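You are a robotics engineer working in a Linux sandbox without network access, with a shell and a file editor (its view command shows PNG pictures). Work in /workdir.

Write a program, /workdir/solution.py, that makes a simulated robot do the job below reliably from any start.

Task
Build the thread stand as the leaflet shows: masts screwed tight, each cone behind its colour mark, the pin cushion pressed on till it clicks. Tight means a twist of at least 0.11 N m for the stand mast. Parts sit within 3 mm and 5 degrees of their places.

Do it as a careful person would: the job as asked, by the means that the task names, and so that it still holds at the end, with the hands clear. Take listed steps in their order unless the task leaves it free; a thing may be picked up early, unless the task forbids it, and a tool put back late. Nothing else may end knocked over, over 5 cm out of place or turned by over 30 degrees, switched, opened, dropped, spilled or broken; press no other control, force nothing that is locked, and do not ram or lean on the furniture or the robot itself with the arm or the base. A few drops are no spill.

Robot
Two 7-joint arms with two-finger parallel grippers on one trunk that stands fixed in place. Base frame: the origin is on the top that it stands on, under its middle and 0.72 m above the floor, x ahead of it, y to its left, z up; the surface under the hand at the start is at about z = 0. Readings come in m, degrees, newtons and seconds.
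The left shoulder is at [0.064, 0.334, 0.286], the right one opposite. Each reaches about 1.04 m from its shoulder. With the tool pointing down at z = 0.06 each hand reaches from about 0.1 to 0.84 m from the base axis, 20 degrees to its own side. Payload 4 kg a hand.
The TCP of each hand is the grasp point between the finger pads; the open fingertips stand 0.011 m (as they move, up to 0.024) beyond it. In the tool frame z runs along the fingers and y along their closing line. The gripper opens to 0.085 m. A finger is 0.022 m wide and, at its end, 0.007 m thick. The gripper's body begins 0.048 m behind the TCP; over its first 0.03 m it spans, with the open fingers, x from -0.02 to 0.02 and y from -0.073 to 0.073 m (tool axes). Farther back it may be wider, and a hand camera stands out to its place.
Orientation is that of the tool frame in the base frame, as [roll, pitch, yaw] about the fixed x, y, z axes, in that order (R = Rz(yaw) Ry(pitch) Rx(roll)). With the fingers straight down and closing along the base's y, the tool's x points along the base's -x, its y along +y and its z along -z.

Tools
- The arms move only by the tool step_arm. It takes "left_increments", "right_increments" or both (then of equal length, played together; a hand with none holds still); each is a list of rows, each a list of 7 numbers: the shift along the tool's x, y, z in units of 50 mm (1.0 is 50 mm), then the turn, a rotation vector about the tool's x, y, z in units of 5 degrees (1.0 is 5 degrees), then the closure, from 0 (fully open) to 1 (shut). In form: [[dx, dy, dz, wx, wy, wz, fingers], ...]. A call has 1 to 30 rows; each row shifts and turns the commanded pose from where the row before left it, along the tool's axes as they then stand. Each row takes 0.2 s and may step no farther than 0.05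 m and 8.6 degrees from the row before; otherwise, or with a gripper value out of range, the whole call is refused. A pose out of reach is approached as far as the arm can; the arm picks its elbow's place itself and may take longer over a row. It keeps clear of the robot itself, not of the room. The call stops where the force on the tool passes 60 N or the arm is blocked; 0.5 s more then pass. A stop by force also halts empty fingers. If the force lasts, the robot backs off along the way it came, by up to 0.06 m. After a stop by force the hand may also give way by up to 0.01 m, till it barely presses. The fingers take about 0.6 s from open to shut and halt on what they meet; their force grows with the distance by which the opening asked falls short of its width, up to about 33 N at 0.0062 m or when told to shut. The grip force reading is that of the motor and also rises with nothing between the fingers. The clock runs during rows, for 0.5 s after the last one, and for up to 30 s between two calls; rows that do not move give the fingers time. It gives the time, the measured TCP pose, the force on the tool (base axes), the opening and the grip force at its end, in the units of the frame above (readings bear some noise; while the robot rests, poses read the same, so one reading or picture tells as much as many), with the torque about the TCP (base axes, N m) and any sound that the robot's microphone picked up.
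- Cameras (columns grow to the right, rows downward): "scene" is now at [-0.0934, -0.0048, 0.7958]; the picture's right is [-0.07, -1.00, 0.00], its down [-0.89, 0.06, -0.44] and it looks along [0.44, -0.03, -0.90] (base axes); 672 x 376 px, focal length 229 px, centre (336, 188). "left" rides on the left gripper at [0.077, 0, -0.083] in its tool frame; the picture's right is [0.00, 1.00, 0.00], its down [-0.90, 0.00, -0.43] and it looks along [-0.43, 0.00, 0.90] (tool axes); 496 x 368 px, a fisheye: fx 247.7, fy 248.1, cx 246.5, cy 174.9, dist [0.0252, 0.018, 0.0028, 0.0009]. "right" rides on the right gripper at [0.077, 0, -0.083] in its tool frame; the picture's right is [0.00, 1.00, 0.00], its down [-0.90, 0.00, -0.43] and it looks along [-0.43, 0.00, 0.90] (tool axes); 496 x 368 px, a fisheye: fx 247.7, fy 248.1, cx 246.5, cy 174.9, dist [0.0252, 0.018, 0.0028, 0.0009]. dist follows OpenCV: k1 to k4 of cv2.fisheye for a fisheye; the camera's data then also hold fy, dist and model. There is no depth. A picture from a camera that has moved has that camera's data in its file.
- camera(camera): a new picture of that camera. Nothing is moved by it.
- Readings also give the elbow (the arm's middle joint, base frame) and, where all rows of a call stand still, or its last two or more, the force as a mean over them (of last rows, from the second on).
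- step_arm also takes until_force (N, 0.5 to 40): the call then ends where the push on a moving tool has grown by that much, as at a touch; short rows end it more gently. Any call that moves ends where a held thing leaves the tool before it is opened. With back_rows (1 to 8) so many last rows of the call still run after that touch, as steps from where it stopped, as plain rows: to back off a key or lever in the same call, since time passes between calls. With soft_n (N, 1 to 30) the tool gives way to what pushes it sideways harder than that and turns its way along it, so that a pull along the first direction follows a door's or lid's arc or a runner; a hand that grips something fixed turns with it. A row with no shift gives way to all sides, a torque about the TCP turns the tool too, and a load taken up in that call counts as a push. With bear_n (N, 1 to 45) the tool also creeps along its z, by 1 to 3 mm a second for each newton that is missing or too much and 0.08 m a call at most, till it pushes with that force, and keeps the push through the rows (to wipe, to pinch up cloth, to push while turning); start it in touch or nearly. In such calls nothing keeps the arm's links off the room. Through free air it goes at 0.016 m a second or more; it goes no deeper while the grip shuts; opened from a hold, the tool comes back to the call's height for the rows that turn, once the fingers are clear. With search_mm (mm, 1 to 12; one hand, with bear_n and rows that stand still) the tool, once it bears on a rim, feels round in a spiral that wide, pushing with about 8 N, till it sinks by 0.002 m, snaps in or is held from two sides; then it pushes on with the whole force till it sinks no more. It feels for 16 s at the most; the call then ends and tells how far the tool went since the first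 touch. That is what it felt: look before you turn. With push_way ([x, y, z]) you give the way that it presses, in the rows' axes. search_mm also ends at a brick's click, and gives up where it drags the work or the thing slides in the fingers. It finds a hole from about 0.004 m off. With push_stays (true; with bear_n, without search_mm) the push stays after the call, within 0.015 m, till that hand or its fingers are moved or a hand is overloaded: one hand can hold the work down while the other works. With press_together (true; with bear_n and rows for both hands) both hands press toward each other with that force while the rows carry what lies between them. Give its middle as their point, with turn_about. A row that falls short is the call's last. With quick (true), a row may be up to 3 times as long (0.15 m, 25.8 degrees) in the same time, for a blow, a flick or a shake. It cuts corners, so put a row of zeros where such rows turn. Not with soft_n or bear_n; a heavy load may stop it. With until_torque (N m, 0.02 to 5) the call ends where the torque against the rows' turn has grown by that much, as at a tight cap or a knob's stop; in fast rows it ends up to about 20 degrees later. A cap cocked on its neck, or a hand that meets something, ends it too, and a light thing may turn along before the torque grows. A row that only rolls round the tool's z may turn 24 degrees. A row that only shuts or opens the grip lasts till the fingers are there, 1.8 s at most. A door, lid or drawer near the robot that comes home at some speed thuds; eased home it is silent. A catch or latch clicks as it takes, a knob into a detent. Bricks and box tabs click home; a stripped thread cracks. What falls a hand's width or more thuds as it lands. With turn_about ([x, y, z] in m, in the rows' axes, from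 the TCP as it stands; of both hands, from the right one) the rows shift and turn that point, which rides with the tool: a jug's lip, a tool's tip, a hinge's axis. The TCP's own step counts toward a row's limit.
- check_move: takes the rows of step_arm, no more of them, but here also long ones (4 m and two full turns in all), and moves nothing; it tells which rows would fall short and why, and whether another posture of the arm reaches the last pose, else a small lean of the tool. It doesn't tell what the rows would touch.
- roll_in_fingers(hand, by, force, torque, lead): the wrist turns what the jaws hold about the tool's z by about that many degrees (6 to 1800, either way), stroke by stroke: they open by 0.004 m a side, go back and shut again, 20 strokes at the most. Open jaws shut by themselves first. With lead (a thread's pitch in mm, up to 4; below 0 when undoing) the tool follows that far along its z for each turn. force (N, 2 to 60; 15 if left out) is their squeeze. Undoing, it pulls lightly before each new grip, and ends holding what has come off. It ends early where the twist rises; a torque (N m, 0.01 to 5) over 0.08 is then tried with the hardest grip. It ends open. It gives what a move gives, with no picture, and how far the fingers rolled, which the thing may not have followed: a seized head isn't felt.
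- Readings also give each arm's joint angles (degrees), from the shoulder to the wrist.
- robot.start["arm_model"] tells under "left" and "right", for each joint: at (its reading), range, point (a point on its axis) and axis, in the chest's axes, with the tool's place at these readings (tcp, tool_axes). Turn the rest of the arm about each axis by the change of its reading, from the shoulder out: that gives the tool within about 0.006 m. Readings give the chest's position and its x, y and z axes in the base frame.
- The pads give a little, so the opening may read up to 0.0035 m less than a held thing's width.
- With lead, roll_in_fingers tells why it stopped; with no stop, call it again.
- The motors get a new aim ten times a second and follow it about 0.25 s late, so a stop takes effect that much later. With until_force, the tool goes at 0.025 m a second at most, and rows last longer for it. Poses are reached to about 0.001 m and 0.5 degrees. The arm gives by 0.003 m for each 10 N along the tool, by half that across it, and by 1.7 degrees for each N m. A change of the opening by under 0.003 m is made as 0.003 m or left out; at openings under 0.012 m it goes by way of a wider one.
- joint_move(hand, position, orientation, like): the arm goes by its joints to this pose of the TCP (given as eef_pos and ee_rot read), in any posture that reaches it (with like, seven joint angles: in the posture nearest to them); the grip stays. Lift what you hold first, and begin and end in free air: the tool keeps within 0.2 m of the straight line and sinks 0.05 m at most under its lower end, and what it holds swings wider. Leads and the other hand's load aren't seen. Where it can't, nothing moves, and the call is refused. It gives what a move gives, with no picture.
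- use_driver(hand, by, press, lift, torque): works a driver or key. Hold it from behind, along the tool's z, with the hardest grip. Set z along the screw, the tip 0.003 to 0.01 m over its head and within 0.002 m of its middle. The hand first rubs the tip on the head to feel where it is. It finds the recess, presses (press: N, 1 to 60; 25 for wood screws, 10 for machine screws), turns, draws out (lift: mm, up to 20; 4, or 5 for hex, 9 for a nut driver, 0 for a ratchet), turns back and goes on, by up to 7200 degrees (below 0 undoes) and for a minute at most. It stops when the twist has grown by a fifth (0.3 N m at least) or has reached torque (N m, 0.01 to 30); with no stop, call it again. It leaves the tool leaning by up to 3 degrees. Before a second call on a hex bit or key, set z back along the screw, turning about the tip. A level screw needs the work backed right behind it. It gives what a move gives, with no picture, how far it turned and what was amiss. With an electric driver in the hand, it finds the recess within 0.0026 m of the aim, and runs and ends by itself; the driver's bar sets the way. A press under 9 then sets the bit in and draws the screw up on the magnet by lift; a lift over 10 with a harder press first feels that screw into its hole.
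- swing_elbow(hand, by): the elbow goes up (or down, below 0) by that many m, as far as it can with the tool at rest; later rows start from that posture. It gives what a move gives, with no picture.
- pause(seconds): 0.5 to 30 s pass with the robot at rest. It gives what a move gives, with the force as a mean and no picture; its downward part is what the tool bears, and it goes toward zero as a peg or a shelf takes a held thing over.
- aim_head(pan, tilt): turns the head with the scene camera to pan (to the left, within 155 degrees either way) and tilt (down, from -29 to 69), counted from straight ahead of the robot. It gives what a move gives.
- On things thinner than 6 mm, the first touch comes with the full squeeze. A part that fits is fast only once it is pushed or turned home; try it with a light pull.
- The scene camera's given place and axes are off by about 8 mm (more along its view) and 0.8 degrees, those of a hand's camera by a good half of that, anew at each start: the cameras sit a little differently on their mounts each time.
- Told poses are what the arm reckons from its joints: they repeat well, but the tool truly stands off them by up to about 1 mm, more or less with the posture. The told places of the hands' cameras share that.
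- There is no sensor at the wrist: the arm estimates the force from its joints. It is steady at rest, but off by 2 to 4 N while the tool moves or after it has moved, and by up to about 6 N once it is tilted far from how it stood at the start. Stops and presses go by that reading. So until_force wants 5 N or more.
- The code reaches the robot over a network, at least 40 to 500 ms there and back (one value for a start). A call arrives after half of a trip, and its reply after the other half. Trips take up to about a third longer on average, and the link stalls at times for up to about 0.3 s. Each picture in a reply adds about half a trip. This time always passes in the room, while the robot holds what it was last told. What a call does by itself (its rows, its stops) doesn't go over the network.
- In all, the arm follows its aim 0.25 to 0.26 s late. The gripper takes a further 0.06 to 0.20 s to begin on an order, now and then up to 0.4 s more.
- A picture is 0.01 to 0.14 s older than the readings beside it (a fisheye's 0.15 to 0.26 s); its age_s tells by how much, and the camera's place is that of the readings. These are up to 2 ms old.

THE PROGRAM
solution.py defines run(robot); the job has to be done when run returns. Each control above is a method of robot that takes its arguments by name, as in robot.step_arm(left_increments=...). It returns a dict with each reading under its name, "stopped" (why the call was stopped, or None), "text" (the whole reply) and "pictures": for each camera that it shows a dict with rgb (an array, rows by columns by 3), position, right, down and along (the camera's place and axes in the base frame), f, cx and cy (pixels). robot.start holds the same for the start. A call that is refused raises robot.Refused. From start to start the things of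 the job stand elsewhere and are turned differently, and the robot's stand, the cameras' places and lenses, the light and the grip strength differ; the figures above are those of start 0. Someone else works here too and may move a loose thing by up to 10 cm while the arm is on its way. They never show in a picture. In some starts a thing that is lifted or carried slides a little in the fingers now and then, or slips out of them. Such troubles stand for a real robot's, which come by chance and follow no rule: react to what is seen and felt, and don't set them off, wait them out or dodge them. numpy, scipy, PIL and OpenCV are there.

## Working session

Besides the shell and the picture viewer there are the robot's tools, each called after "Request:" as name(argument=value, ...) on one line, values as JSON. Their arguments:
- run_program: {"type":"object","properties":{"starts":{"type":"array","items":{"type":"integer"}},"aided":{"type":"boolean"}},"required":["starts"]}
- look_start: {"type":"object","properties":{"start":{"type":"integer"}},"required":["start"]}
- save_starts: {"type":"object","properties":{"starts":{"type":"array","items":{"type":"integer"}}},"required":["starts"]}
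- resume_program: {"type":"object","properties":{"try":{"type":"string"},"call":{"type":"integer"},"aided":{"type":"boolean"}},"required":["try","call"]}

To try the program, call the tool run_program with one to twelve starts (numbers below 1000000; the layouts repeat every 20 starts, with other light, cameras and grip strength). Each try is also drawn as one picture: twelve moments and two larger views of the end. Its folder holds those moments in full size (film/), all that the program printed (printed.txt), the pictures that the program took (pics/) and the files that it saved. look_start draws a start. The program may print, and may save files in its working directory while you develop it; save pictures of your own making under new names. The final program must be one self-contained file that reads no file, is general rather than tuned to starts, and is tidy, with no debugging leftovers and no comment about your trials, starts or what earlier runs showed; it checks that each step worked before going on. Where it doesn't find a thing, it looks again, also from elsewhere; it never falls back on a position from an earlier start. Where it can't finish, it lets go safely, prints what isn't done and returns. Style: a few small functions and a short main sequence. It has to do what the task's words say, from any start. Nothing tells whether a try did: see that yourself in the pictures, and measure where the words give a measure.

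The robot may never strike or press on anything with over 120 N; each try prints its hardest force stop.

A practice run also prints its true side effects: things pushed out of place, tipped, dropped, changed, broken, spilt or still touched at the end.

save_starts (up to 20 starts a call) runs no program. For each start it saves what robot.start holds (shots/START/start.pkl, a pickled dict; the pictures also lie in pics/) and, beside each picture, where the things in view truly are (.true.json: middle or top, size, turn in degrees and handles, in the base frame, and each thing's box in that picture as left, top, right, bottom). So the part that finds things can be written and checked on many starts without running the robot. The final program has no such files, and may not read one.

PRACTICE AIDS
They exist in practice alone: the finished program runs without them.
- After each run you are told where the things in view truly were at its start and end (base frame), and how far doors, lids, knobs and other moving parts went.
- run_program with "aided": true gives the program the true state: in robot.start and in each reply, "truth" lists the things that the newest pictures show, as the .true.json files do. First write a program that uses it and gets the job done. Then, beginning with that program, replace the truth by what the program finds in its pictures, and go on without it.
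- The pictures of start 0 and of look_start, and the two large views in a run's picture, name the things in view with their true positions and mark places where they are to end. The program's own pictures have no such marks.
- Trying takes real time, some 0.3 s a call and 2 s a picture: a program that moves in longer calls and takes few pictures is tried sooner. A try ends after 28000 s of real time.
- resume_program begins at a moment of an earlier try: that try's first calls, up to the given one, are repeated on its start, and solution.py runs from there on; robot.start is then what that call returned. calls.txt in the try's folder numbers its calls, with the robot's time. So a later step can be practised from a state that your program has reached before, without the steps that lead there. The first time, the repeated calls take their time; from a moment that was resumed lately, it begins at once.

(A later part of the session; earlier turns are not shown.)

```bash
cd /workdir; cat src/c_vision.py
```

```text
# ---------------------------------------------------------------- seeing

class View:
    """A picture with its camera; `mount` is that camera's correction: a shift and a turn in its own axes."""

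    def __init__(self, picture, mount):
        self.picture, self.mount = picture, mount
        self.told = np.eye(4)
        axes = np.transpose([picture[key] for key in ("right", "down", "along")])
        self.told[:3, :3], self.told[:3, 3] = Rotation.from_matrix(axes).as_matrix(), picture["position"]
        rgb = cv2.GaussianBlur(np.float32(picture["rgb"]), (0, 0), 0.7) + 15
        logs = np.log(rgb)
        red, green, blue = cv2.split(logs)
        self.colour = np.dstack([logs.mean(2), red - green, blue - green])
        mat = (green > red + 0.1) & (green > blue + 0.03)
        self.colour -= np.median(self.colour[mat], 0) - PAINT["mat"][:3] if mat.mean() > 0.02 else (4.8, 0, 0)
        light = 32 * cv2.GaussianBlur(rgb.mean(2), (0, 0), 8)[..., None]
        dx, dy = cv2.Scharr(rgb, -1, 1, 0) / light, cv2.Scharr(rgb, -1, 0, 1) / light
        self.tensor = np.dstack([(dx * dx - dy * dy).sum(2), 2 * (dx * dy).sum(2), (dx * dx + dy * dy).sum(2)])
        self.lines = self.tensor[..., :2] / (self.tensor[..., 2:] + np.float32(EDGE ** 2))
        self.odd = 1 - np.maximum(likeness(self.colour, ["mat"]), likeness(self.colour, ["wood"]))
        self.open = np.pad(np.ones_like(red[3:-3, 3:-3]), 3)

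    def striking(self):
        return self.odd * (2 * cv2.GaussianBlur(norm(self.lines), (0, 0), 4)).clip(0, 1)

    def since(self, earlier):
        """The same view with those edges dimmed that an earlier view from the same place showed as well."""
        view, ground = copy.copy(self), self.eye * (1, 1, 0) + box((-0.15, 0.15), (-0.15, 0.15), (0.01, 0.01), 0.1)
        warp = cv2.findHomography(earlier.project(ground), self.project(ground))[0]
        old = cv2.warpPerspective(earlier.lines * earlier.open[..., None], warp, self.open.shape[::-1])
        same = np.max([(np.roll(old, shift, (0, 1)) * self.lines).sum(-1) for shift in grid((-1, 0, 1), (-1, 0, 1))], 0)
        view.lines = self.lines * (1 - same / (norm(self.lines) ** 2 + 1e-9)).clip(0.25, 1)[..., None]
        return view

    def behind(self, pieces):
        """The same view without what these convex clouds of points hide."""
        view, mask = copy.copy(self), np.ones_like(self.open)
        for points in pieces:
            cv2.fillConvexPoly(mask, cv2.convexHull(np.int32(self.project(points))), 0)
        view.open = self.open * cv2.erode(mask, np.ones((7, 7)))
        return view

    @property
    def pose(self):
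        return self.told @ pose(self.mount[:3], self.mount[3:])

    @property
    def eye(self):
        return self.pose[:3, 3]

    def project(self, points):
        c, camera = self.picture, self.pose
        v = (points - camera[:3, 3]) @ camera[:3, :3]
        if "dist" in c:
            r = norm(v[..., :2]) + 1e-9
            angle = np.arctan2(r, v[..., 2])
            scale = angle * np.polyval([*c["dist"][::-1], 1], angle ** 2) / r
        else:
            scale = 1 / np.maximum(v[..., 2], 1e-3)
        return v[..., :2] * scale[..., None] * (c["f"], c.get("fy", c["f"])) + (c["cx"], c["cy"])

    def shifts(self, points):
        """Pixels of points, and how they shift with each metre along x, y and z."""
        uv = self.project(points)
        return uv, (self.project(points[:, None] + 1e-4 * np.eye(3)) - uv[:, None]) / 1e-4


EDGE = 0.04


def sample(image, uv, how=cv2.INTER_LINEAR):
    return cv2.remap(image, np.float32(uv), None, how)


def likeness(colours, paints):
    look = np.float32([PAINT[paint] for paint in paints])
    return np.exp(-0.125 * (((colours - look[:, :3]) / look[:, 3:]) ** 2).sum(-1))


def sight(view, shape, T):
    """Edge points of a shape at a pose, with their pixels, shifts and normals, and its painted spots."""
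    edges, ways, spots, paints = shape.features(apply(inverse(T), view.eye))
    edges = apply(T, edges)
    uv, shift = view.shifts(edges)
    normal = np.einsum("ni,nij->nj", ways @ T[:3, :3].T, shift)[:, ::-1] * (1, -1)
    return edges, uv, shift, normal / (norm(normal)[:, None] + 1e-9), apply(T, spots), paints


def doubled(normal):
    return np.float32(np.c_[normal[:, 0] ** 2 - normal[:, 1] ** 2, 2 * normal.prod(1)])


def agreement(shape, T, views, moves=np.zeros((1, 3)), by_paint=True):
    """How well the pictures bear out a shape at a pose, from 0 to 1, for each of some small moves of it."""
    sums = np.zeros((4, len(moves)))
    for view in views:
        _, uv, shift, normal, spots, paints = sight(view, shape, T)
        uv = uv + np.tensordot(moves, shift, (1, 1))
        seen = sample(view.open, uv) / len(normal)
        sums[:2] += (seen * (sample(view.lines, uv) * doubled(normal)).sum(-1)).sum(1), seen.sum(1)
        if by_paint and len(spots):
            uv, shift = view.shifts(spots)
            uv = uv + np.tensordot(moves, shift, (1, 1))
            seen = sample(view.open, uv) / len(spots)
            sums[2:] += (seen * likeness(sample(view.colour, uv), paints)).sum(1), seen.sum(1)
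    return sums[0].clip(0) / (sums[1] + 0.08 + 0.07 * len(views)) * (sums[2] + 0.02) / (sums[3] + 0.02)


def edge_offsets(view, uv, normal, reach):
    """How far along each normal the picture's edge lies, in pixels, and how clear it is."""
    steps = np.arange(-2 * reach, 2 * reach + 0.6, 0.5)
    line = uv[:, None] + normal[:, None] * steps[:, None]
    tensor = sample(view.tensor, line, cv2.INTER_CUBIC)
    across = (tensor[..., :2] * doubled(normal)[:, None]).sum(-1)
    slope = np.sqrt((tensor[..., 2] + across).clip(1e-9))
    before, here, after = slope[:, :-2], slope[:, 1:-1], slope[:, 2:]
    clear = (across / (tensor[..., 2].clip(0) + EDGE ** 2)).clip(0) * sample(view.open, line)
    clear = clear[:, 1:-1] * (here > before) * (here >= after)
    offset = steps[1:-1] + 0.25 * (after - before) / np.maximum(2 * here - before - after, 1e-9)
    pick = np.arange(len(uv)), (clear * np.sqrt(here) / (1 + (offset / reach) ** 2)).argmax(1)
    return offset[pick].clip(-2 * reach, 2 * reach), clear[pick] ** 2


def fit(shape, T, views, slack, frame=np.eye(4), mount_slack=None, reaches=(4, 4, 3, 2, 2, 1.5, 1, 1)):
    """Moves a shape till its edges lie on the pictures' edges; `slack` tells how free its six ways in `frame` are.

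    With `mount_slack` the mount of the views' camera is fitted along with it.
    """
    prior = 1 / np.r_[slack, np.zeros(6) if mount_slack is None else mount_slack].clip(1e-9) ** 2
    moved = np.r_[np.zeros(6), np.zeros(6) if mount_slack is None else views[0].mount]
    axes = frame[:3, :3]
    for reach in reaches:
        matrix, vector = np.diag(prior), -prior * moved
        middle = middle_of(shape, T)
        for view in views:
            points, uv, shift, normal, _, _ = sight(view, shape, T)
            offset, clear = edge_offsets(view, uv, normal, reach)
            pull = np.einsum("nij,nj->ni", shift, normal)
            rows = np.hstack([pull @ axes, np.radians(np.cross(points - middle, pull)) @ axes,
                              -pull @ view.pose[:3, :3], -np.radians(np.cross(points - view.eye, pull)) @ view.pose[:3, :3]])
            weighed = rows.T * clear / (1 + (1.5 * offset / reach) ** 2) ** 2
            matrix, vector = matrix + weighed @ rows, vector + weighed @ offset
        step = np.linalg.solve(matrix, vector)
        moved += step
        T = pose(middle + axes @ step[:3], axes @ step[3:6]) @ pose(-middle) @ T
        if mount_slack is not None:
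            views[0].mount[:] = moved[6:]
    return T


# ---------------------------------------------------------------- finding things on the table

CELL = 2.5 * MM
CELLS = np.stack(np.meshgrid(np.arange(-0.05, 0.75, CELL), np.arange(-0.8, 0.8, CELL), 0, indexing="ij"), -1)[:, :, 0]


def cells_of(points):
    index = np.int32((points[..., :2] - CELLS[0, 0, :2]) / CELL + 0.5).clip(0, np.subtract(CELLS.shape[:2], 1))
    return index[..., 0], index[..., 1]


def relief(things):
    """The height of some shapes at their poses over each cell of the table."""
    heights = np.zeros(CELLS.shape[:2], np.float32)
    for piece in sorted((apply(T, piece) for shape, T in things for piece in shape.pieces), key=lambda p: p[:, 2].max()):
        cv2.fillConvexPoly(heights, cv2.convexHull(np.column_stack(cells_of(piece)[::-1])), piece[:, 2].max())
    return heights


def disc(radius):
    return cv2.getStructuringElement(cv2.MORPH_ELLIPSE, (2 * round(radius / CELL) + 1,) * 2)


def shown(views, paint, points):
    """How much a map of points looks like a paint in the views that see them."""
    votes, count = 0, 0.5
    for view in views:
        uv = view.project(points)
        seen = sample(view.open, uv)
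        weight = 1 if paint in ("mat", "wood", "plate") else sample(view.striking(), uv)
        votes, count = votes + seen * weight * likeness(sample(view.colour, uv), [paint]), count + seen
    return cv2.GaussianBlur(votes / count, (0, 0), 2)


def score_of(entry):
    return entry[0]


def search(shape, rests, views, floor, zone):
    """The best poses of a shape that rests in one of some ways on the floor map, within a zone; the best first."""
    places = CELLS + floor[..., None] * UP
    votes = shown(views, shape.paint, places + apply(rests[0], shape.core).mean(0))
    moves, found = CELL * grid(range(-6, 7), range(-6, 7), [0]), []
    for rest in rests:
        outline = np.int32(np.round(apply(rest, shape.core)[:, 1::-1] / CELL))
        kernel = np.zeros((2 * abs(outline).max() + 1,) * 2, np.float32)
        cv2.fillConvexPoly(kernel, cv2.convexHull(outline + len(kernel) // 2), 1)
        covered = zone * cv2.filter2D(votes, -1, kernel / kernel.sum())
        peaks = (covered == cv2.dilate(covered, np.ones((9, 9)))) & (covered > 0.2 * covered.max() + 0.01)
        for place in places[peaks][np.argsort(-covered[peaks])[:6 + 24 // len(rests)]]:
            scores = agreement(shape, pose(place) @ rest, views, moves) * zone[cells_of(place + moves)]
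            found.append((scores.max(), pose(place + moves[scores.argmax()]) @ rest))
    return sorted(found, key=score_of, reverse=True)


def refine(shape, T, views):
    """The exact pose of a shape that rests about there."""
    if isinstance(shape, Slab):
        return fit(shape, T, views, (0.005, 0.005, 0.0003, 0, 0, 2))
    free = fit(shape, T, views, (0.005, 0.005, 0.002, 5, 5, 5)) if T[2, 2] < 0.999 else T
    if free[2, 2] > 0.99:
        return fit(shape, pose(free[:3, 3]), views, (0.005, 0.005, 0.0005, 0, 0, 0))
    flat = fit(shape, T, views, (0.005, 0.005, 0.0003, 0, 0, 4))
    return flat if lies(T) and 1.1 * agreement(shape, flat, views)[0] > agreement(shape, free, views)[0] else free


def find(shape, views, floor, zone, enough=0.4):
    """The score and the pose of a shape in a zone; the rarer ways to rest are tried where the common ones fit badly."""
    best = 0, None
    for rests in shape.rests:
        if best[0] < enough or len(rests) < 20:
            for _, T in search(shape, rests, views, floor, zone)[:5]:
                T = refine(shape, T, views)
                odds = zone[cells_of(apply(T, shape.core.mean(0)))] * (1 if T[2, 2] > 0.999 else 0.93)
                best = max(best, (odds * agreement(shape, T, views)[0], T), key=score_of)
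    return best


def leanings(shape, middle, views):
    """The likeliest poses of a shape near a point, however it is tilted."""
    moves, tries = 3 * MM * grid(range(-5, 6), range(-5, 6), range(-3, 4)), []
    for T in shape.attitudes:
        T = pose(middle - middle_of(shape, T)) @ T
        scores = agreement(shape, T, views, moves)
        tries.append((scores.max(), pose(moves[scores.argmax()]) @ T))
    return [fit(shape, T, views, (0.005, 0.005, 0.005, 8, 8, 8), reaches=np.geomspace(reach, 1, 10))
            for (_, T), reach in itertools.product(sorted(tries, key=score_of)[-10:], (4, 9))]


def calibrate(views, guess):
    """Fits a hand camera's mount together with the base that its views show; gives the base's pose."""
    tries, mount = [], views[0].mount
    for shift, turn in itertools.product(circle(0.01, 0, 3), (0, 180)):
        mount[:] = 0
        T = fit(BASE, pose(shift) @ guess @ yawed(turn), views, (0.03, 0.03, 0, 0, 0, 3),
                mount_slack=(0.005, 0.005, 0.01, 0.5, 0.5, 0.5), reaches=np.geomspace(16, 1, 25))
        tries.append((agreement(BASE, T, views)[0], T, mount.copy()))
    score, T, mount[:] = max(tries, key=score_of)
    return score, T


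def clutter(views, floor):
    """Heights to allow for wherever the pictures show neither the bare mat nor the floor's trays."""
    bare = (shown(views, "mat", CELLS) > 0.45) | (floor > 0)
    taken = cv2.morphologyEx(np.uint8(~bare), cv2.MORPH_OPEN, disc(0.04))
    return np.float32(taken * (2.3 * CELL * ndimage.distance_transform_edt(taken)).clip(0.11, 0.29))
```

```bash
cd /workdir; cat src/d_hand.py
```

```text
# ---------------------------------------------------------------- the arms

STROKE, EYE = 0.085, (0.077, 0, -0.083)
UPPER_ARM, FOREARM, WRIST = 0.4208, 0.3143, 0.3095
DOWN = np.diag([-1.0, 1, -1, 1])
HAND_BODY = np.vstack([box((-0.055, -0.03), (-0.02, 0.02), (-0.125, -0.085)),
                       box((0.03, 0.102), (-0.022, 0.022), (-0.117, -0.072)),
                       box((0.04, 0.085), (-0.045, 0.045), (-0.175, -0.135))]
                      + [circle(0.04 if z > -0.13 else 0.046, z, 32) for z in np.arange(-0.36, -0.09, 0.013)])


def fingertip(opening):
    """How far the fingertips stand beyond the TCP."""
    return np.sqrt(0.0571 ** 2 - (opening / 2 - 0.005) ** 2) - 0.0321


def fingers(opening):
    """The fingers and the palm as convex clouds of points in the tool's frame."""
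    y, z = opening / 2, fingertip(opening)
    pad = np.vstack([box((-0.011, 0.011), (y, y + 0.008), (z - 0.0375, z), 4 * MM),
                     box((-0.011, 0.011), (y + 0.015,) * 2, (z - 0.0375, z - 0.02))])
    knuckle = box((-0.018, 0.018), (y + 0.003, y + 0.032), (z - 0.06, z - 0.041))
    link = box((-0.018, 0.018), (0.012, 0.066 + 0.25 * y), (-0.095, -0.05))
    palm = box((-0.02, 0.03), (-0.03, 0.03), (-0.1, -0.06))
    return [piece * (1, side, 1) for piece in (pad, knuckle, link) for side in (1, -1)] + [palm]


def hand(opening):
    return np.vstack(fingers(opening) + [HAND_BODY])


class Grasp:
    """The tool's pose on a part, the width that it grips and how wide it opens; what it costs, and more so at a seat."""

    def __init__(self, tool, width, gape, effort=0, seating=np.inf):
        self.tool, self.width, self.gape, self.effort, self.seating = tool, width, gape, effort, seating
        self.cloud, self.tips = hand(gape), np.vstack(fingers(width)[:2])

    def moved(self, tool):
        return Grasp(tool, self.width, self.gape)


def fist(height, lean=0):
    """The shut fingers with their tips at a height."""
    return Grasp(pose(height * UP, (0, lean, 0)) @ pose(fingertip(0) * UP) @ DOWN, 0, 0, abs(lean) / 10)


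def line(start, goal, step):
    """Poses on the straight way to a goal, in even steps."""
    count = int(max(norm((goal - start)[:3, 3]) / step, norm(turn_of(goal @ inverse(start))) / 8)) + 1
    return [between(start, goal, (k + 1) / count) for k in range(count)]


def sunk(points, heights):
    """How deep the deepest of some points lies under a map of heights."""
    return (heights[cells_of(points)] - points[:, 2]).max()


class Arm:
    """One arm with its gripper, its camera and its last readings."""

    def __init__(self, robot, name):
        self.robot, self.name, self.side = robot, name, 1 if name == "left" else -1
        self.shoulder = np.add(robot.start["chest position"], (0.064, 0.334 * self.side, 0))
        self.mount, self.closure, self.heard = np.zeros(6), 0.0, ""
        self.held, self.grasp, self.parked = None, None, 0
        self.read(robot.start)
        self.aim, self.goal, self.shunned = self.tool, self.tool, []

    def rest(self, bearing):
        """A pose out of the way, at a bearing outward from the shoulder."""
        return pose((*self.shoulder[:2], 0.33), bearing * self.side * UP) @ pose((0.39, 0, 0), 110 * self.side * UP) @ DOWN

    def read(self, reply):
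        self.reply, self.tool = reply, pose(reply[f"{self.name}_eef_pos"])
        self.tool[:3, :3] = Rotation.from_euler("xyz", reply[f"{self.name}_ee_rot"], degrees=True).as_matrix()
        self.opening, self.twist = reply[f"{self.name}_opening"], reply[f"{self.name}_ft_torque"][2]
        self.force, self.wound = np.array(reply[f"{self.name}_ft_force"]), abs(reply[f"{self.name}_joint angles"][2])
        self.heard += str(reply.get("heard", ""))

    @property
    def hold(self):
        """The held part's pose in the tool's frame."""
        return inverse(self.grasp.tool)

    def empty(self):
        return self.opening < self.grasp.width - 5 * MM

    def view(self):
        picture = self.robot.camera(camera=self.name)["pictures"][self.name]
        return View(picture, self.mount).behind([apply(self.tool, piece) for piece in fingers(self.opening)])

    def split(self, T):
        """A tool pose as the wrist's place from the shoulder, the tool's tilt, and its yaw within the wrist's range."""
        wrist, tilt = T[:3, 3] - WRIST * T[:3, 2] - self.shoulder, tilt_of(-T[:3, 2])
        bearing = np.degrees(np.arctan2(wrist[1], wrist[0]))
        return np.r_[wrist, tilt, (turn_of(pose(turn=-tilt) @ T @ DOWN)[2] - bearing) % 360 + bearing]

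    def join(self, state):
        return pose(self.shoulder + state[:3], state[3:6]) @ yawed(state[6]) @ DOWN @ pose(WRIST * UP)

    def posture(self, T):
        """The joint angles for a tool pose with the elbow up, the elbow's place, and the span from shoulder to wrist."""
        wrist = T[:3, 3] - WRIST * T[:3, 2] - self.shoulder
        span, bearing = norm(wrist), np.arctan2(wrist[1], wrist[0])
        rise = np.arccos(np.clip((UPPER_ARM ** 2 + span ** 2 - FOREARM ** 2) / (2 * UPPER_ARM * span), -1, 1))
        bend = np.arccos(np.clip((span ** 2 - UPPER_ARM ** 2 - FOREARM ** 2) / (2 * UPPER_ARM * FOREARM), -1, 1))
        dip = np.arccos(wrist[2] / span) - rise
        upper, fore = Rotation.from_euler("ZY", [(bearing, dip), (bearing, dip + bend)]).as_matrix()
        M = fore.T @ T[:3, :3]
        angles = [-self.side * bearing, dip, 0, bend, self.side * np.arctan2(M[1, 2], M[0, 2]),
                  np.arccos(M[2, 2]), self.side * np.arctan2(-M[2, 1], M[2, 0])]
        return np.degrees(angles), self.shoulder + UPPER_ARM * upper[:, 2], span

    def strain(self, T):
        """How near a tool pose takes the arm to its limits: little at ease, infinite beyond them."""
        angles, _, span = self.posture(T)
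        winding = self.split(T)[6] + self.side * angles[0]
        room = np.array([(span - 0.255) / 0.02, (0.72 - span) / 0.03, (100 - abs(angles[0])) / 15,
                         (90 - abs(angles[4])) / 20, (48 - abs(angles[5] - 64)) / 8,
                         (150 - abs(angles[6])) / 20, (150 - abs(winding - 180)) / 10])
        return 1.5 * np.exp(-room).sum() if room.min() > 0 else np.inf

    def follow(self, poses, **limits):
        """Takes the tool through these poses; tells whether it was stopped on the way."""
        steps = [inverse(a) @ b for a, b in zip([self.aim] + poses, poses)]
        rows = [np.r_[step[:3, 3] / 0.05, turn_of(step) / 5, self.closure].tolist() for step in steps]
        for first in range(0, len(rows), 30):
            self.read(self.robot.step_arm(**{f"{self.name}_increments": rows[first:first + 30]}, **limits))
            self.aim = self.tool
            if "out of reach" in self.reply["text"]:
                raise OutOfReach(f"the {self.name} arm cannot reach where it should go")
            if self.held and "left the tool" in self.reply["text"]:
                raise Gone(f"the {self.held.name} has slipped out of the fingers")
            if self.reply["stopped"]:
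                return True
        if norm((self.tool - poses[-1])[:3, 3]) < 3 * MM:
            self.aim = between(poses[-1], self.tool, 0.3)
        return False

    def move(self, goal, step=0.012):
        """A straight move through free air."""
        self.glide(line(self.aim, goal, step))

    def glide(self, poses):
        if self.follow(poses + poses[-1:] * 2):
            raise Trouble(f"the {self.name} arm was stopped: {self.reply['stopped']}")

    def feel(self, goal, step, force):
        """A straight move that ends at a touch; tells whether there was one."""
        return self.follow(line(self.aim, goal, step), until_force=force)

    def grope(self, width):
        """Feels round for a hole under what the hand presses down."""
        self.follow([self.aim] * 2, bear_n=8, search_mm=width / MM, push_way=(-self.aim[2, :3]).tolist())
        self.aim = self.tool

    def grip(self, opening):
        self.closure = float(np.clip(1 - opening / STROKE, 0, 1))
        self.follow([self.aim])

    def jump(self, T):
        """Goes by the joints to a pose in free air, and ends with the elbow up."""
        self.read(self.robot.joint_move(hand=self.name, position=T[:3, 3].tolist(), like=self.posture(T)[0].tolist(),
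                                        orientation=Rotation.from_matrix(T[:3, :3]).as_euler("xyz", True).tolist()))
        self.aim = self.tool

    def route(self, stops):
        """Poses through these states of `split`; the wrist swings round the shoulder where it would cut too near."""
        poses = [self.join(stops[0])]
        for a, b in zip(stops, stops[1:]):
            for state in np.linspace(a, b, int(max(norm((b - a)[:3]) / 0.035, norm((b - a)[3:]) / 7)) + 2)[1:]:
                state[:2] *= max(1, min(norm(a[:2]), norm(b[:2]), 0.3) / norm(state[:2]))
                poses.append(self.join(state))
        return poses

    def travel(self, goal, heights):
        """Goes up, across and down to a goal, with the hand and what it holds over a map of heights."""
        cloud = np.vstack([hand(self.opening)] + ([apply(self.hold, self.held.shape.points)] if self.held else []))
        start, end, self.goal = self.split(self.aim), self.split(goal), goal
        hub = np.r_[0.3, -0.2 * self.side, start[2], 0, 0, 0]
        for stops in ([start, end], [start, np.r_[hub, start[6]], np.r_[hub, end[6]], end]):
            poses = self.route(stops)
            levels = [T[2, 3] + max(0, sunk(apply(T, cloud), heights) + 0.015) for T in poses]
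            if max(levels) < 0.5:
                break
        else:
            raise Trouble(f"the {self.name} hand has no free way")
        levels = ndimage.maximum_filter1d(levels, 5)
        levels = np.minimum(np.maximum.accumulate(levels), np.maximum.accumulate(levels[::-1])[::-1])
        corners = [lifted(T, height - T[2, 3]) for T, height in zip(poses, levels)]
        across = [T for a, b in zip([self.aim] + corners, corners) for T in line(a, b, 0.02 if self.held or b[2, 3] < 0.2 else 0.04)]
        self.parked = 0
        self.glide(across + line(corners[-1], goal, 0.012))
```

```bash
cd /workdir; cat src/e_table.py
```

```text
# ---------------------------------------------------------------- the parts and the table

class Part:
    """A part of the stand: its seat on the base, how deep it goes on, and where it is gripped (all in mm).

    A hold is a width and the height of the fingertips. The first one serves to seat it, the others only to free it.
    """

    def __init__(self, name, shape, seat, depth, *holds):
        self.name, self.shape, self.seat = name, shape, pose(np.array(seat) * MM)
        self.depth, self.holds = depth * MM, np.array(holds) * MM
        self.spins = range(0, 360, 180 if shape is BAR else 10)
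        self.T, self.trace = None, None
        self.racked = self.doubted = self.placed = self.done = False

    @property
    def looks(self):
        """The shape that shows of it."""
        return SUNK_SPINDLE if self.shape is SPINDLE and (self.racked or self.placed) else self.shape

    def grasp(self, lean=0, hold=0, spare=18 * MM):
        """A grasp on it that leans about the line along which the fingers close."""
        width, low = self.holds[hold]
        sin, cos = abs(np.sin(np.radians(lean))), np.cos(np.radians(lean))
        tool = pose((low + 0.011 * sin + 0.008 * abs(cos)) * UP, (0, lean, 0)) @ DOWN
        effort = (min(abs(lean), 60) / 25) ** 2 + 2 * bool(hold) + 4 * (spare < 0.01)
        effort += np.inf if self.shape is HOLDER and abs(lean) > 90 and not hold else 0
        seating = min(lean / 10 + 2, 0) ** 2 + max(lean / 5 - 2, 0) if -35 < lean < 25 and not hold else np.inf
        return Grasp(tool @ pose((0.008 - fingertip(width)) * UP), width, width + spare, effort, seating)

    def grasps(self, most):
        return [self.grasp(lean) for lean in range(-most, most + 1, 10)]

    def cramped_grasps(self):
        """Further grasps for a part close to others: elsewhere on it, opened less, end to end, with the pads' edges."""
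        holds, spares, length = range(len(self.holds)), (18 * MM, 7 * MM), self.shape.height
        across = [self.grasp(0, *way) for way in itertools.product(holds, spares)]
        for side, spare in itertools.product((-90, 90) if length < 0.8 * STROKE else (), spares):
            tool = pose(length / 2 * UP, (side, 0, 0)) @ pose((0.008 - fingertip(length)) * UP)
            across.append(Grasp(tool, length, length + spare, 14))
        return ([self.grasp(*way) for way in itertools.product((-120, -90, -60, 60, 90, 120), holds, spares)]
                + [Grasp(grasp.tool @ pose((shift * MM, 0, 0)), grasp.width, grasp.gape, grasp.effort + abs(shift))
                   for grasp in across for shift in (0, -8, 8)])

    def spun(self, T, like):
        """One of its poses, turned about its axis to come nearest to another."""
        M = T[:3, :3].T @ like[:3, :3]
        spin = np.degrees(np.arctan2(M[1, 0] - M[0, 1], M[0, 0] + M[1, 1]))
        return T @ yawed(180 * round(spin / 180) if self.shape is BAR else spin)

    def twins(self, T):
        """The poses that it takes for this one: a spindle's two ends are alike."""
        return [T] + [T @ pose(SPINDLE.height * UP, (180, 0, 0))] * (self.shape is SPINDLE)


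def parts_list(marks):
    """The parts in the leaflet's order, given the colours of the marks."""
    return ([Part("mast", MAST, (x, 60, 24), 7, (22, 92), (11, 65), (11, 35), (25, 0)) for x in (-120, 120)]
            + [Part("spindle", SPINDLE, (x, 0, 6), 14, (8, 33), (8, 19), (8, 38), (8, 48)) for x in HOLES]
            + [Part("cone holder", HOLDER, (x, 0, 20), 46, (21, 9), (46, -8)) for x in HOLES]
            + [Part("thimble", THIMBLE, (72, -58, 20), 16, (18, 5), (18, -6))]
            + [Part("pin cushion", CUSHION, (-72, -58, 20), 10, (37, 6))]
            + [Part(f"{mark} cone", CONES[mark], (x, 0, 25), 41, (38.5, 31), (43, 8), (36, 47))
               for x, mark in zip(HOLES, marks)]
            + [Part("guide bar", BAR, (0, 60, 146), 12, (22, -4))])


def read_marks(views, base):
    """The threads' colours in the order of the marks on the base."""
    hues = []
    for x in HOLES:
        spots = apply(base, box((x - 12, x + 12), (-36, -32), (20, 20), 4) * MM)
        pixels = [(view, view.project(spots)[None]) for view in views]
        hues.append(np.median(np.vstack([sample(view.colour, uv)[sample(view.open, uv) > 0.9] for view, uv in pixels]), 0))
    return min(itertools.permutations(THREADS),
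               key=lambda order: sum(norm(hue[1:] - PAINT[thread][1:3]) ** 2 for hue, thread in zip(hues, order)))


def level(T):
    """The nearest pose that stands flat on the table."""
    return pose((*T[:2, 3], 0), np.degrees(np.arctan2(T[1, 0], T[0, 0])) * UP)


class Table:
    """What stands where."""

    def __init__(self, arms):
        self.base, self.parts, self.trays, self.racks, self.misses = np.eye(4), [], [], [], []
        self.clutter = np.float32(CELLS[..., 0] > 0.625)
        for foot in [arm.shoulder for arm in arms] + [np.zeros(3)]:
            self.clutter[norm(CELLS[..., :2] - foot[:2]) < 0.055] = 1

    def where(self, part):
        return self.base @ part.seat if part.placed else part.T

    def things(self, but=None):
        """Shapes and poses of the things about, without one part and those that it is stacked with."""
        own = None if but is None else self.where(but)
        things = [(part.shape, self.where(part)) for part in self.parts if part is not but and self.where(part) is not None]
        return self.racks + [(shape, T) for shape, T in things
                             if own is None or lies(own) or norm((T - own)[:2, 3]) > 0.01]

    def floor(self):
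        return relief(self.trays + [(BASE, self.base)])

    def heights(self, but=None):
        return np.maximum(relief(self.things(but)), self.clutter)

    def obstacles(self, but=None):
        """The heights of the things about, with the pegs on the base and on the cones' tray."""
        pegs = [self.base @ part.seat for part in self.parts if part.shape in (MAST, THIMBLE, CUSHION)]
        pegs += [T @ pose(np.multiply(dowel, MM)) for _, T in self.trays[1:] for dowel in DOWELS]
        return np.maximum(self.heights(but), relief([(PEG, T) for T in pegs]))

    def airspace(self):
        """The heights to pass over, with room to spare round all but the robot's own columns."""
        heights = np.maximum(self.obstacles(), self.floor())
        return np.maximum(heights, cv2.dilate(heights * (heights < 1), disc(0.015)))

    def unhidden(self, view, point=None, but=None):
        """A view without what other things hide, of those in front of a point."""
        far = np.inf if point is None else norm(point - view.eye)
        pieces = [apply(T, piece) for shape, T in self.things(but) for piece in shape.pieces]
        return view.behind([piece for piece in pieces if norm(piece.mean(0) - view.eye) < far])

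    def facing(self, views, part, T):
        """These views without what hides a part at a pose."""
        return [self.unhidden(view, apply(T, part.shape.core.mean(0)), but=part) for view in views]

    def furnish(self, scene, close, wide):
        """Takes in what stays as it is: trays, rack, clutter, and the marks that tell which parts are wanted."""
        flat, self.racks = np.zeros_like(self.clutter), []
        self.trays = [(TRAY, level(find(TRAY, views, flat, side * CELLS[..., 1] > 0.05, 0.2)[1]))
                      for side, views in zip((1, -1), wide)]
        self.clutter = np.maximum(self.clutter, clutter([scene] + sum(close + wide, []), self.floor()))
        self.parts = parts_list(read_marks(sum(close, []), self.base))
        self.seek(self.parts[-1], wide)
        self.find_rack(wide[0])
        if self.parts[-1].T is not None:
            self.racks += [(BLOCK, self.parts[-1].T @ pose((x, 0, -BLOCK.height))) for x in (-0.07, 0.07)]

    def find_rack(self, views):
        """Finds the rack, and along it the row of spindles."""
        rack = find(RACK, views, self.floor(), self.heights() == 0)[1]
        if rack is None:
            raise Trouble("the rack is not found")
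        slots = [pose(apply(rack, (x * MM, 0, 0))) for x in SLOTS]
        moves = grid(np.arange(-25, 26), np.arange(-6, 7), [0]) * MM @ rack[:3, :3].T
        shift = pose(moves[sum(agreement(SUNK_SPINDLE, T, views, moves) for T in slots).argmax()])
        self.racks = [(RACK, shift @ rack)]
        for part, T in zip([part for part in self.parts if part.shape is SPINDLE], slots):
            part.racked, part.T = True, refine(SUNK_SPINDLE, shift @ T, views)

    def layers(self, part):
        """The height maps that a loose part may rest on, each with the zone where it may."""
        floor, heights = self.floor(), self.heights(but=part)
        free = cv2.dilate(heights, disc(CELL)) == 0
        if part.shape is BAR:
            return [(floor + BLOCK.height, free), (floor, free)] + [(0 * floor + z, heights < z + 0.02) for z in (0.035, 0.06, 0.091)]
        return (floor, free), (np.maximum(floor, heights), ~free & (heights < floor + 0.016))

    def seek(self, part, sights):
        """Looks for a loose part in one set of views after another; places far from its last trace, or where it was
        missed, count for less."""
        odds, best = np.ones_like(self.clutter), (0.04, None)
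        if part.trace is not None:
            odds /= 1 + (norm(CELLS[..., :2] - part.trace[:2]) / 0.22) ** 4
        for point in [point for shape, point in self.misses if shape is part.shape]:
            odds[norm(CELLS[..., :2] - point[:2]) < 0.025] *= 0.6
        sights = [[self.unhidden(view) for view in views] for views in sights[::1 if part.shape in (BAR, HOLDER, SPINDLE) else -1]]
        for (floor, zone), views in itertools.product(self.layers(part), sights):
            if best[0] < 0.35:
                best = max(best, find(part.shape, views, floor, zone * odds), key=score_of)
        part.T, part.doubted = best[1], part.doubted or best[0] < 0.35
        dbg('found', part.name, round(best[0], 2), *([] if part.T is None else [middle_of(part.shape, part.T).round(4), tilt_of(part.T[:3, 2]).round()]))

    def locate(self, part, views):
        """The score and the pose of a loose part in close views, whether it rests flat or leans on something."""
        shape, middle, views = part.shape, middle_of(part.shape, part.T), self.facing(views, part, part.T)
        near = norm(CELLS[..., :2] - middle[:2]) < 0.03
        found = [find(shape, views, floor, zone & near, 1) for floor, zone in self.layers(part)]
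        floor, tops = cv2.erode(self.floor(), disc(CELL)), cv2.dilate(np.maximum(self.floor(), self.obstacles(part)), disc(CELL))
        for T in leanings(shape, middle, views):
            points = apply(T, shape.points)
            gaps = points[:, 2] - tops[cells_of(points)]
            props = (points - middle_of(shape, T))[gaps < max(gaps.min(), 0) + 5 * MM, :2] @ T[:2, 2]
            amiss = max(sunk(points, floor), gaps.min(), props.min(), -props.max(), 0)
            found.append((0.85 * agreement(shape, T, views)[0] / (1 + (amiss / 0.008) ** 2), T))
        score, T = max(found, key=score_of)
        if shape is SPINDLE:
            T = lifted(T, np.clip(sunk(apply(T, shape.points), floor), 0, 3 * MM))
        return score, T

    def forget(self, part):
        """Has a part looked for anew, first of all near where it was last known to be."""
        part.trace = self.where(part)[:3, 3] if part.trace is None else part.trace
        part.T, part.racked, part.placed, part.done = None, False, False, False

    def miss(self, part, why):
        """Notes that a part is not to be had where it was thought to be."""
        self.misses.append((part.shape, apply(part.T, part.shape.core.mean(0))))
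        self.forget(part)
        raise Gone(why)

    def covered(self, part):
        return part.placed and any(other.placed and norm((other.seat - part.seat)[:2, 3]) < MM
                                   for other in self.parts[self.parts.index(part) + 1:])

    def recheck(self, part, sights):
        """Forgets a part's place if no set of views shows it there; one that was being set may have stuck on its way down."""
        T, unsure = self.where(part), part.placed and not part.done and part.shape is not MAST
        moves = grid(*[(-1.5 * MM, 0, 1.5 * MM)] * 2, np.arange(0, unsure * part.depth + MM, 3 * MM))
        scores = np.max([agreement(part.looks, T, self.facing(views, part, T), moves, unsure) for views in sights], 0)
        dbg('   still', part.name, part.placed, part.done, round(scores.max(), 2), moves[scores.argmax()] / MM)
        if scores.max() < (0.32 if unsure else 0.17):
            self.forget(part)
        elif moves[scores.argmax(), 2] > 4 * MM:
            part.T, part.placed = pose(moves[scores.argmax()]) @ T, False

    def update(self, sights):
        """Checks that each part is where it is thought to be, and looks for those that are not."""
        for part in self.parts:
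            fast = part.done and part.shape in (MAST, CUSHION)
            if self.where(part) is not None and not fast and not self.covered(part):
                self.recheck(part, sights)
        for part in sorted(self.parts, key=lambda part: -part.shape.radius):
            if self.where(part) is None:
                self.seek(part, sights)

    def spots(self, shape):
        """Poses in which a shape can be put down, upright, tipped or lying, at free places all over the table."""
        floor, heights = self.floor(), self.obstacles()
        flat = (heights == 0) & (cv2.dilate(floor, disc(CELL)) == floor) & (floor < BASE.height / 2)
        room = np.minimum(ndimage.distance_transform_edt(flat) * 2, ndimage.distance_transform_edt(heights == 0)) * CELL
        places = (CELLS + floor[..., None] * UP).reshape(-1, 3)
        places = [places[np.argmax(room.clip(0, 0.08) - 0.3 * norm(CELLS - aim))] for aim in grid((0.25, 0.42), (-0.24, -0.08, 0.08, 0.24), [0])]
        poses = [pose(place) @ stance for place in places for stance in shape.stances]
        heights = cv2.dilate(np.maximum(heights, floor), disc(0.005))
        return [T for T in poses if sunk(apply(T, shape.points), heights) < MM]


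MARGINS = ((0, np.inf), (0.0025, 12), (0.005, 6), (0.01, 3), (0.015, 1), (0.025, 0.4))


class Judge:
    """Rates grasps on a part, by the arm's ease, the hand's room and earlier trouble there."""

    def __init__(self, table, part):
        self.table, self.part, self.seat = table, part, table.base @ part.seat
        self.axis = np.outer(np.arange(0, part.shape.height, MM / 2), UP)
        self.floor, self.heights = cv2.dilate(table.floor(), disc(CELL)), table.obstacles(but=part)
        self.maps = [[(cv2.dilate(np.where(heights > 0, heights + margin, -1), disc(margin)), cost) for margin, cost in MARGINS]
                     + [(self.floor, np.inf)]
                     for heights in (self.heights, self.heights * (norm(CELLS[..., :2] - self.seat[:2, 3]) > 0.026))]

    def raised(self, T, grasp):
        """The tool's pose for a grasp, raised till the fingertips clear the floor."""
        tool = T @ grasp.tool
        return lifted(tool, max(sunk(apply(tool, grasp.tips), self.floor) + MM, 0))

    def cost(self, arm, T, grasp):
        tool = T @ grasp.tool
        cost = max(arm.strain(tool), arm.strain(lifted(tool, 0.12))) + (tool[2, 1] / 0.25) ** 2
        if cost < np.inf:
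            raised = self.raised(T, grasp)
            x, _, z = apply(inverse(raised) @ T, self.axis).T
            gripped = np.sum((abs(x) < 0.011) & (z < fingertip(grasp.width) - MM)) > 5 and grasp.width
            if raised[2, 3] > tool[2, 3] and not gripped:
                return np.inf
            points = apply(raised, grasp.cloud)
            cells, maps = cells_of(points), self.maps[int(norm((T - self.seat)[:2, 3]) < 5 * MM)]
            cost += sum(fine for heights, fine in maps if (heights[cells] > points[:, 2]).any())
            cost += sum(12 * np.exp(-norm((tool - bad)[:2, 3]) / 0.04 - ((tool - bad)[:3, :3] ** 2).sum()) for bad in arm.shunned)
        return cost + grasp.effort

    def best(self, arm, T, grasp):
        """The cost of a grasp on the part at this pose for its best spin, and the part's pose with that spin."""
        if lies(T):
            way = np.arctan2(grasp.tool[1, 2], grasp.tool[0, 2])
            poses = [T @ yawed(np.degrees(np.arctan2(-T[2, 1], -T[2, 0]) - way) + roll)
                     for T in self.part.twins(T) for roll in (0, -20, 20)]
        else:
            poses = [T @ yawed(spin) for spin in self.part.spins]
        costs = np.array([self.cost(arm, T, grasp) for T in poses])
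        costs += 0.2 * sum((np.roll(costs, k) - grasp.effort).clip(0, 6) for k in (-1, 1)) * (len(costs) > 6)
        return costs.min(), poses[costs.argmin()]

    def ways(self, arms, grasps):
        """The ways to take the part where it is, the best first: cost, the part's pose, arm and grasp."""
        return sorted(((*self.best(arm, self.part.T, grasp), arm, grasp) for arm in arms for grasp in grasps
                       if grasp.effort < np.inf), key=score_of)

    def hindrance(self, arms):
        """The loose part that is nearest to this one, if the fingers have no room at it."""
        gaps = CELL * ndimage.distance_transform_edt(relief([(self.part.shape, self.part.T)]) == 0)
        near = [(gaps[cells_of(apply(other.T, other.shape.points))].min() - 0.01 - other.shape.height / 2, other)
                for other in self.table.parts if not (other is self.part or other.T is None or other.placed or other.racked)]
        gap, other = min(near, key=score_of, default=(1, None))
        return other if gap < 0 and self.ways(arms, self.part.grasps(140))[0][0] > 20 else None

    def plan(self, arms, aside):
        """How to take the part: the arm, the part's pose, the grasp, and where to put it down first, if anywhere."""
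        part = self.part
        for most, cramped, enough in ((30, False, 9), (140, False, 45), (140, True, np.inf)):
            ways = self.ways(arms, part.grasps(most)) + (self.ways(arms, part.cramped_grasps())[:24] if cramped else [])
            stops = [self.seat] + (self.table.spots(part.shape) if most > 30 else [])
            places, sides = np.array(stops)[:, :3, 3], np.array([arm.side for _, _, arm, _ in ways])
            costs = np.array([[self.best(arm, T, grasp)[0] for _, _, arm, grasp in ways] for T in stops])
            costs += np.vstack([[grasp.seating for *_, grasp in ways], np.outer(-15 * places[1:, 1], sides).clip(0)])
            legs = (costs[:, None] + costs).min(-1) + 10 * norm(places[:, None] - places) + 8
            onward = np.minimum(legs[0], (legs + legs[0]).min(1)) + 10 * norm(places - part.T[:3, 3])
            onward[0] = np.inf if aside else 0
            totals = costs + onward[:, None] + [cost for cost, *_ in ways] + (-15 * part.T[1, 3] * sides).clip(0)
            if totals.min() < enough:
                stop, way = np.unravel_index(totals.argmin(), totals.shape)
                _, T, arm, grasp = ways[way]
                dbg('   plan', arm.name, round(tilt_of(-grasp.tool[:3, 2])[1]), 'stop', stop, *np.round([totals.min(), ways[way][0], costs[stop][way]], 1), stops[stop][:3, 3].round(3), tilt_of(stops[stop][:3, 2]).round(), 'w', grasp.width, grasp.gape)
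                return arm, T, grasp.moved(inverse(T) @ self.raised(T, grasp)), stops[stop] if stop else None
        return None

    def drag(self, arms):
        """How to draw the part into the open by its top: the arm, the pose of its shut fingers, and the shift."""
        points, middle = apply(self.part.T, self.part.shape.points), middle_of(self.part.shape, self.part.T)
        room = ndimage.distance_transform_edt(np.maximum(self.floor, self.heights) < points[:, 2].min() + 4 * MM)
        shift = max(circle(0.03, 0, 24),
                    key=lambda shift: sum(np.sqrt(room[cells_of(points + share * shift)]).mean() for share in (0.2, 0.6, 1)))
        top = relief([(self.part.shape, self.part.T)])[cells_of(middle)] if self.part.shape is not BAR else middle[2] + 3 * MM
        fists, places = [fist(top, lean) for lean in (0, -20, 20)], [middle * (1, 1, 0) + share * shift for share in (0, 0.15, 0.3)]
        ways = [(sum(self.cost(arm, pose(end) @ yawed(spin), shut) for end in (place, place + shift)) + k,
                 arm, pose(place) @ yawed(spin) @ shut.tool)
                for arm in arms for shut in fists for k, place in enumerate(places) for spin in range(0, 360, 10)]
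        cost, arm, tool = min(ways, key=score_of)
        dbg('   plan', arm.name, 0, 'stop', 0, round(cost, 1), (shift / MM).round(), tool[:3, 3].round(3), 'drag')
        if cost == np.inf:
            self.table.miss(self.part, f"no hand can get at the {self.part.name}")
        return arm, tool, shift

    def viewpoints(self, arms, point):
        """An arm, and three tool poses from which its camera sees a point closely and from different sides."""
        looks = [Grasp(DOWN @ pose((-0.015, 0, -back)), STROKE, STROKE, 25 * back) for back in (0.07, 0.11, 0.16)]
        ways = [(pose(point, tilt) @ yawed(yaw), look, norm(tilt) / 25) for tilt in [0 * UP, *circle(25, 0, 6)]
                for yaw in range(0, 360, 30) for look in looks]
        rays = np.array([apply(T @ look.tool, EYE) - point for T, look, _ in ways])
        hidden = [3 * (sunk(point + np.outer(np.linspace(0.1, 1, 30), ray), self.heights) > 0) for ray in rays]
        rays, tours = rays / norm(rays)[:, None], []
        for arm in arms:
            costs, total, tools = np.add([self.cost(arm, T, look) + effort for T, look, effort in ways], hidden), 0, []
            for _ in range(3):
                total, (T, look, _) = total + costs.min(), ways[costs.argmin()]
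                tools.append(T @ look.tool)
                costs += 8 * np.exp(-(norm(rays - rays[costs.argmin()]) / 0.6) ** 2)
            tours.append((total, arm, sorted(tools, key=lambda tool: arm.split(tool)[6])))
        total, arm, tools = min(tours, key=score_of)
        if total == np.inf:
            self.table.miss(self.part, f"no hand can look at the {self.part.name}")
        return arm, tools
```

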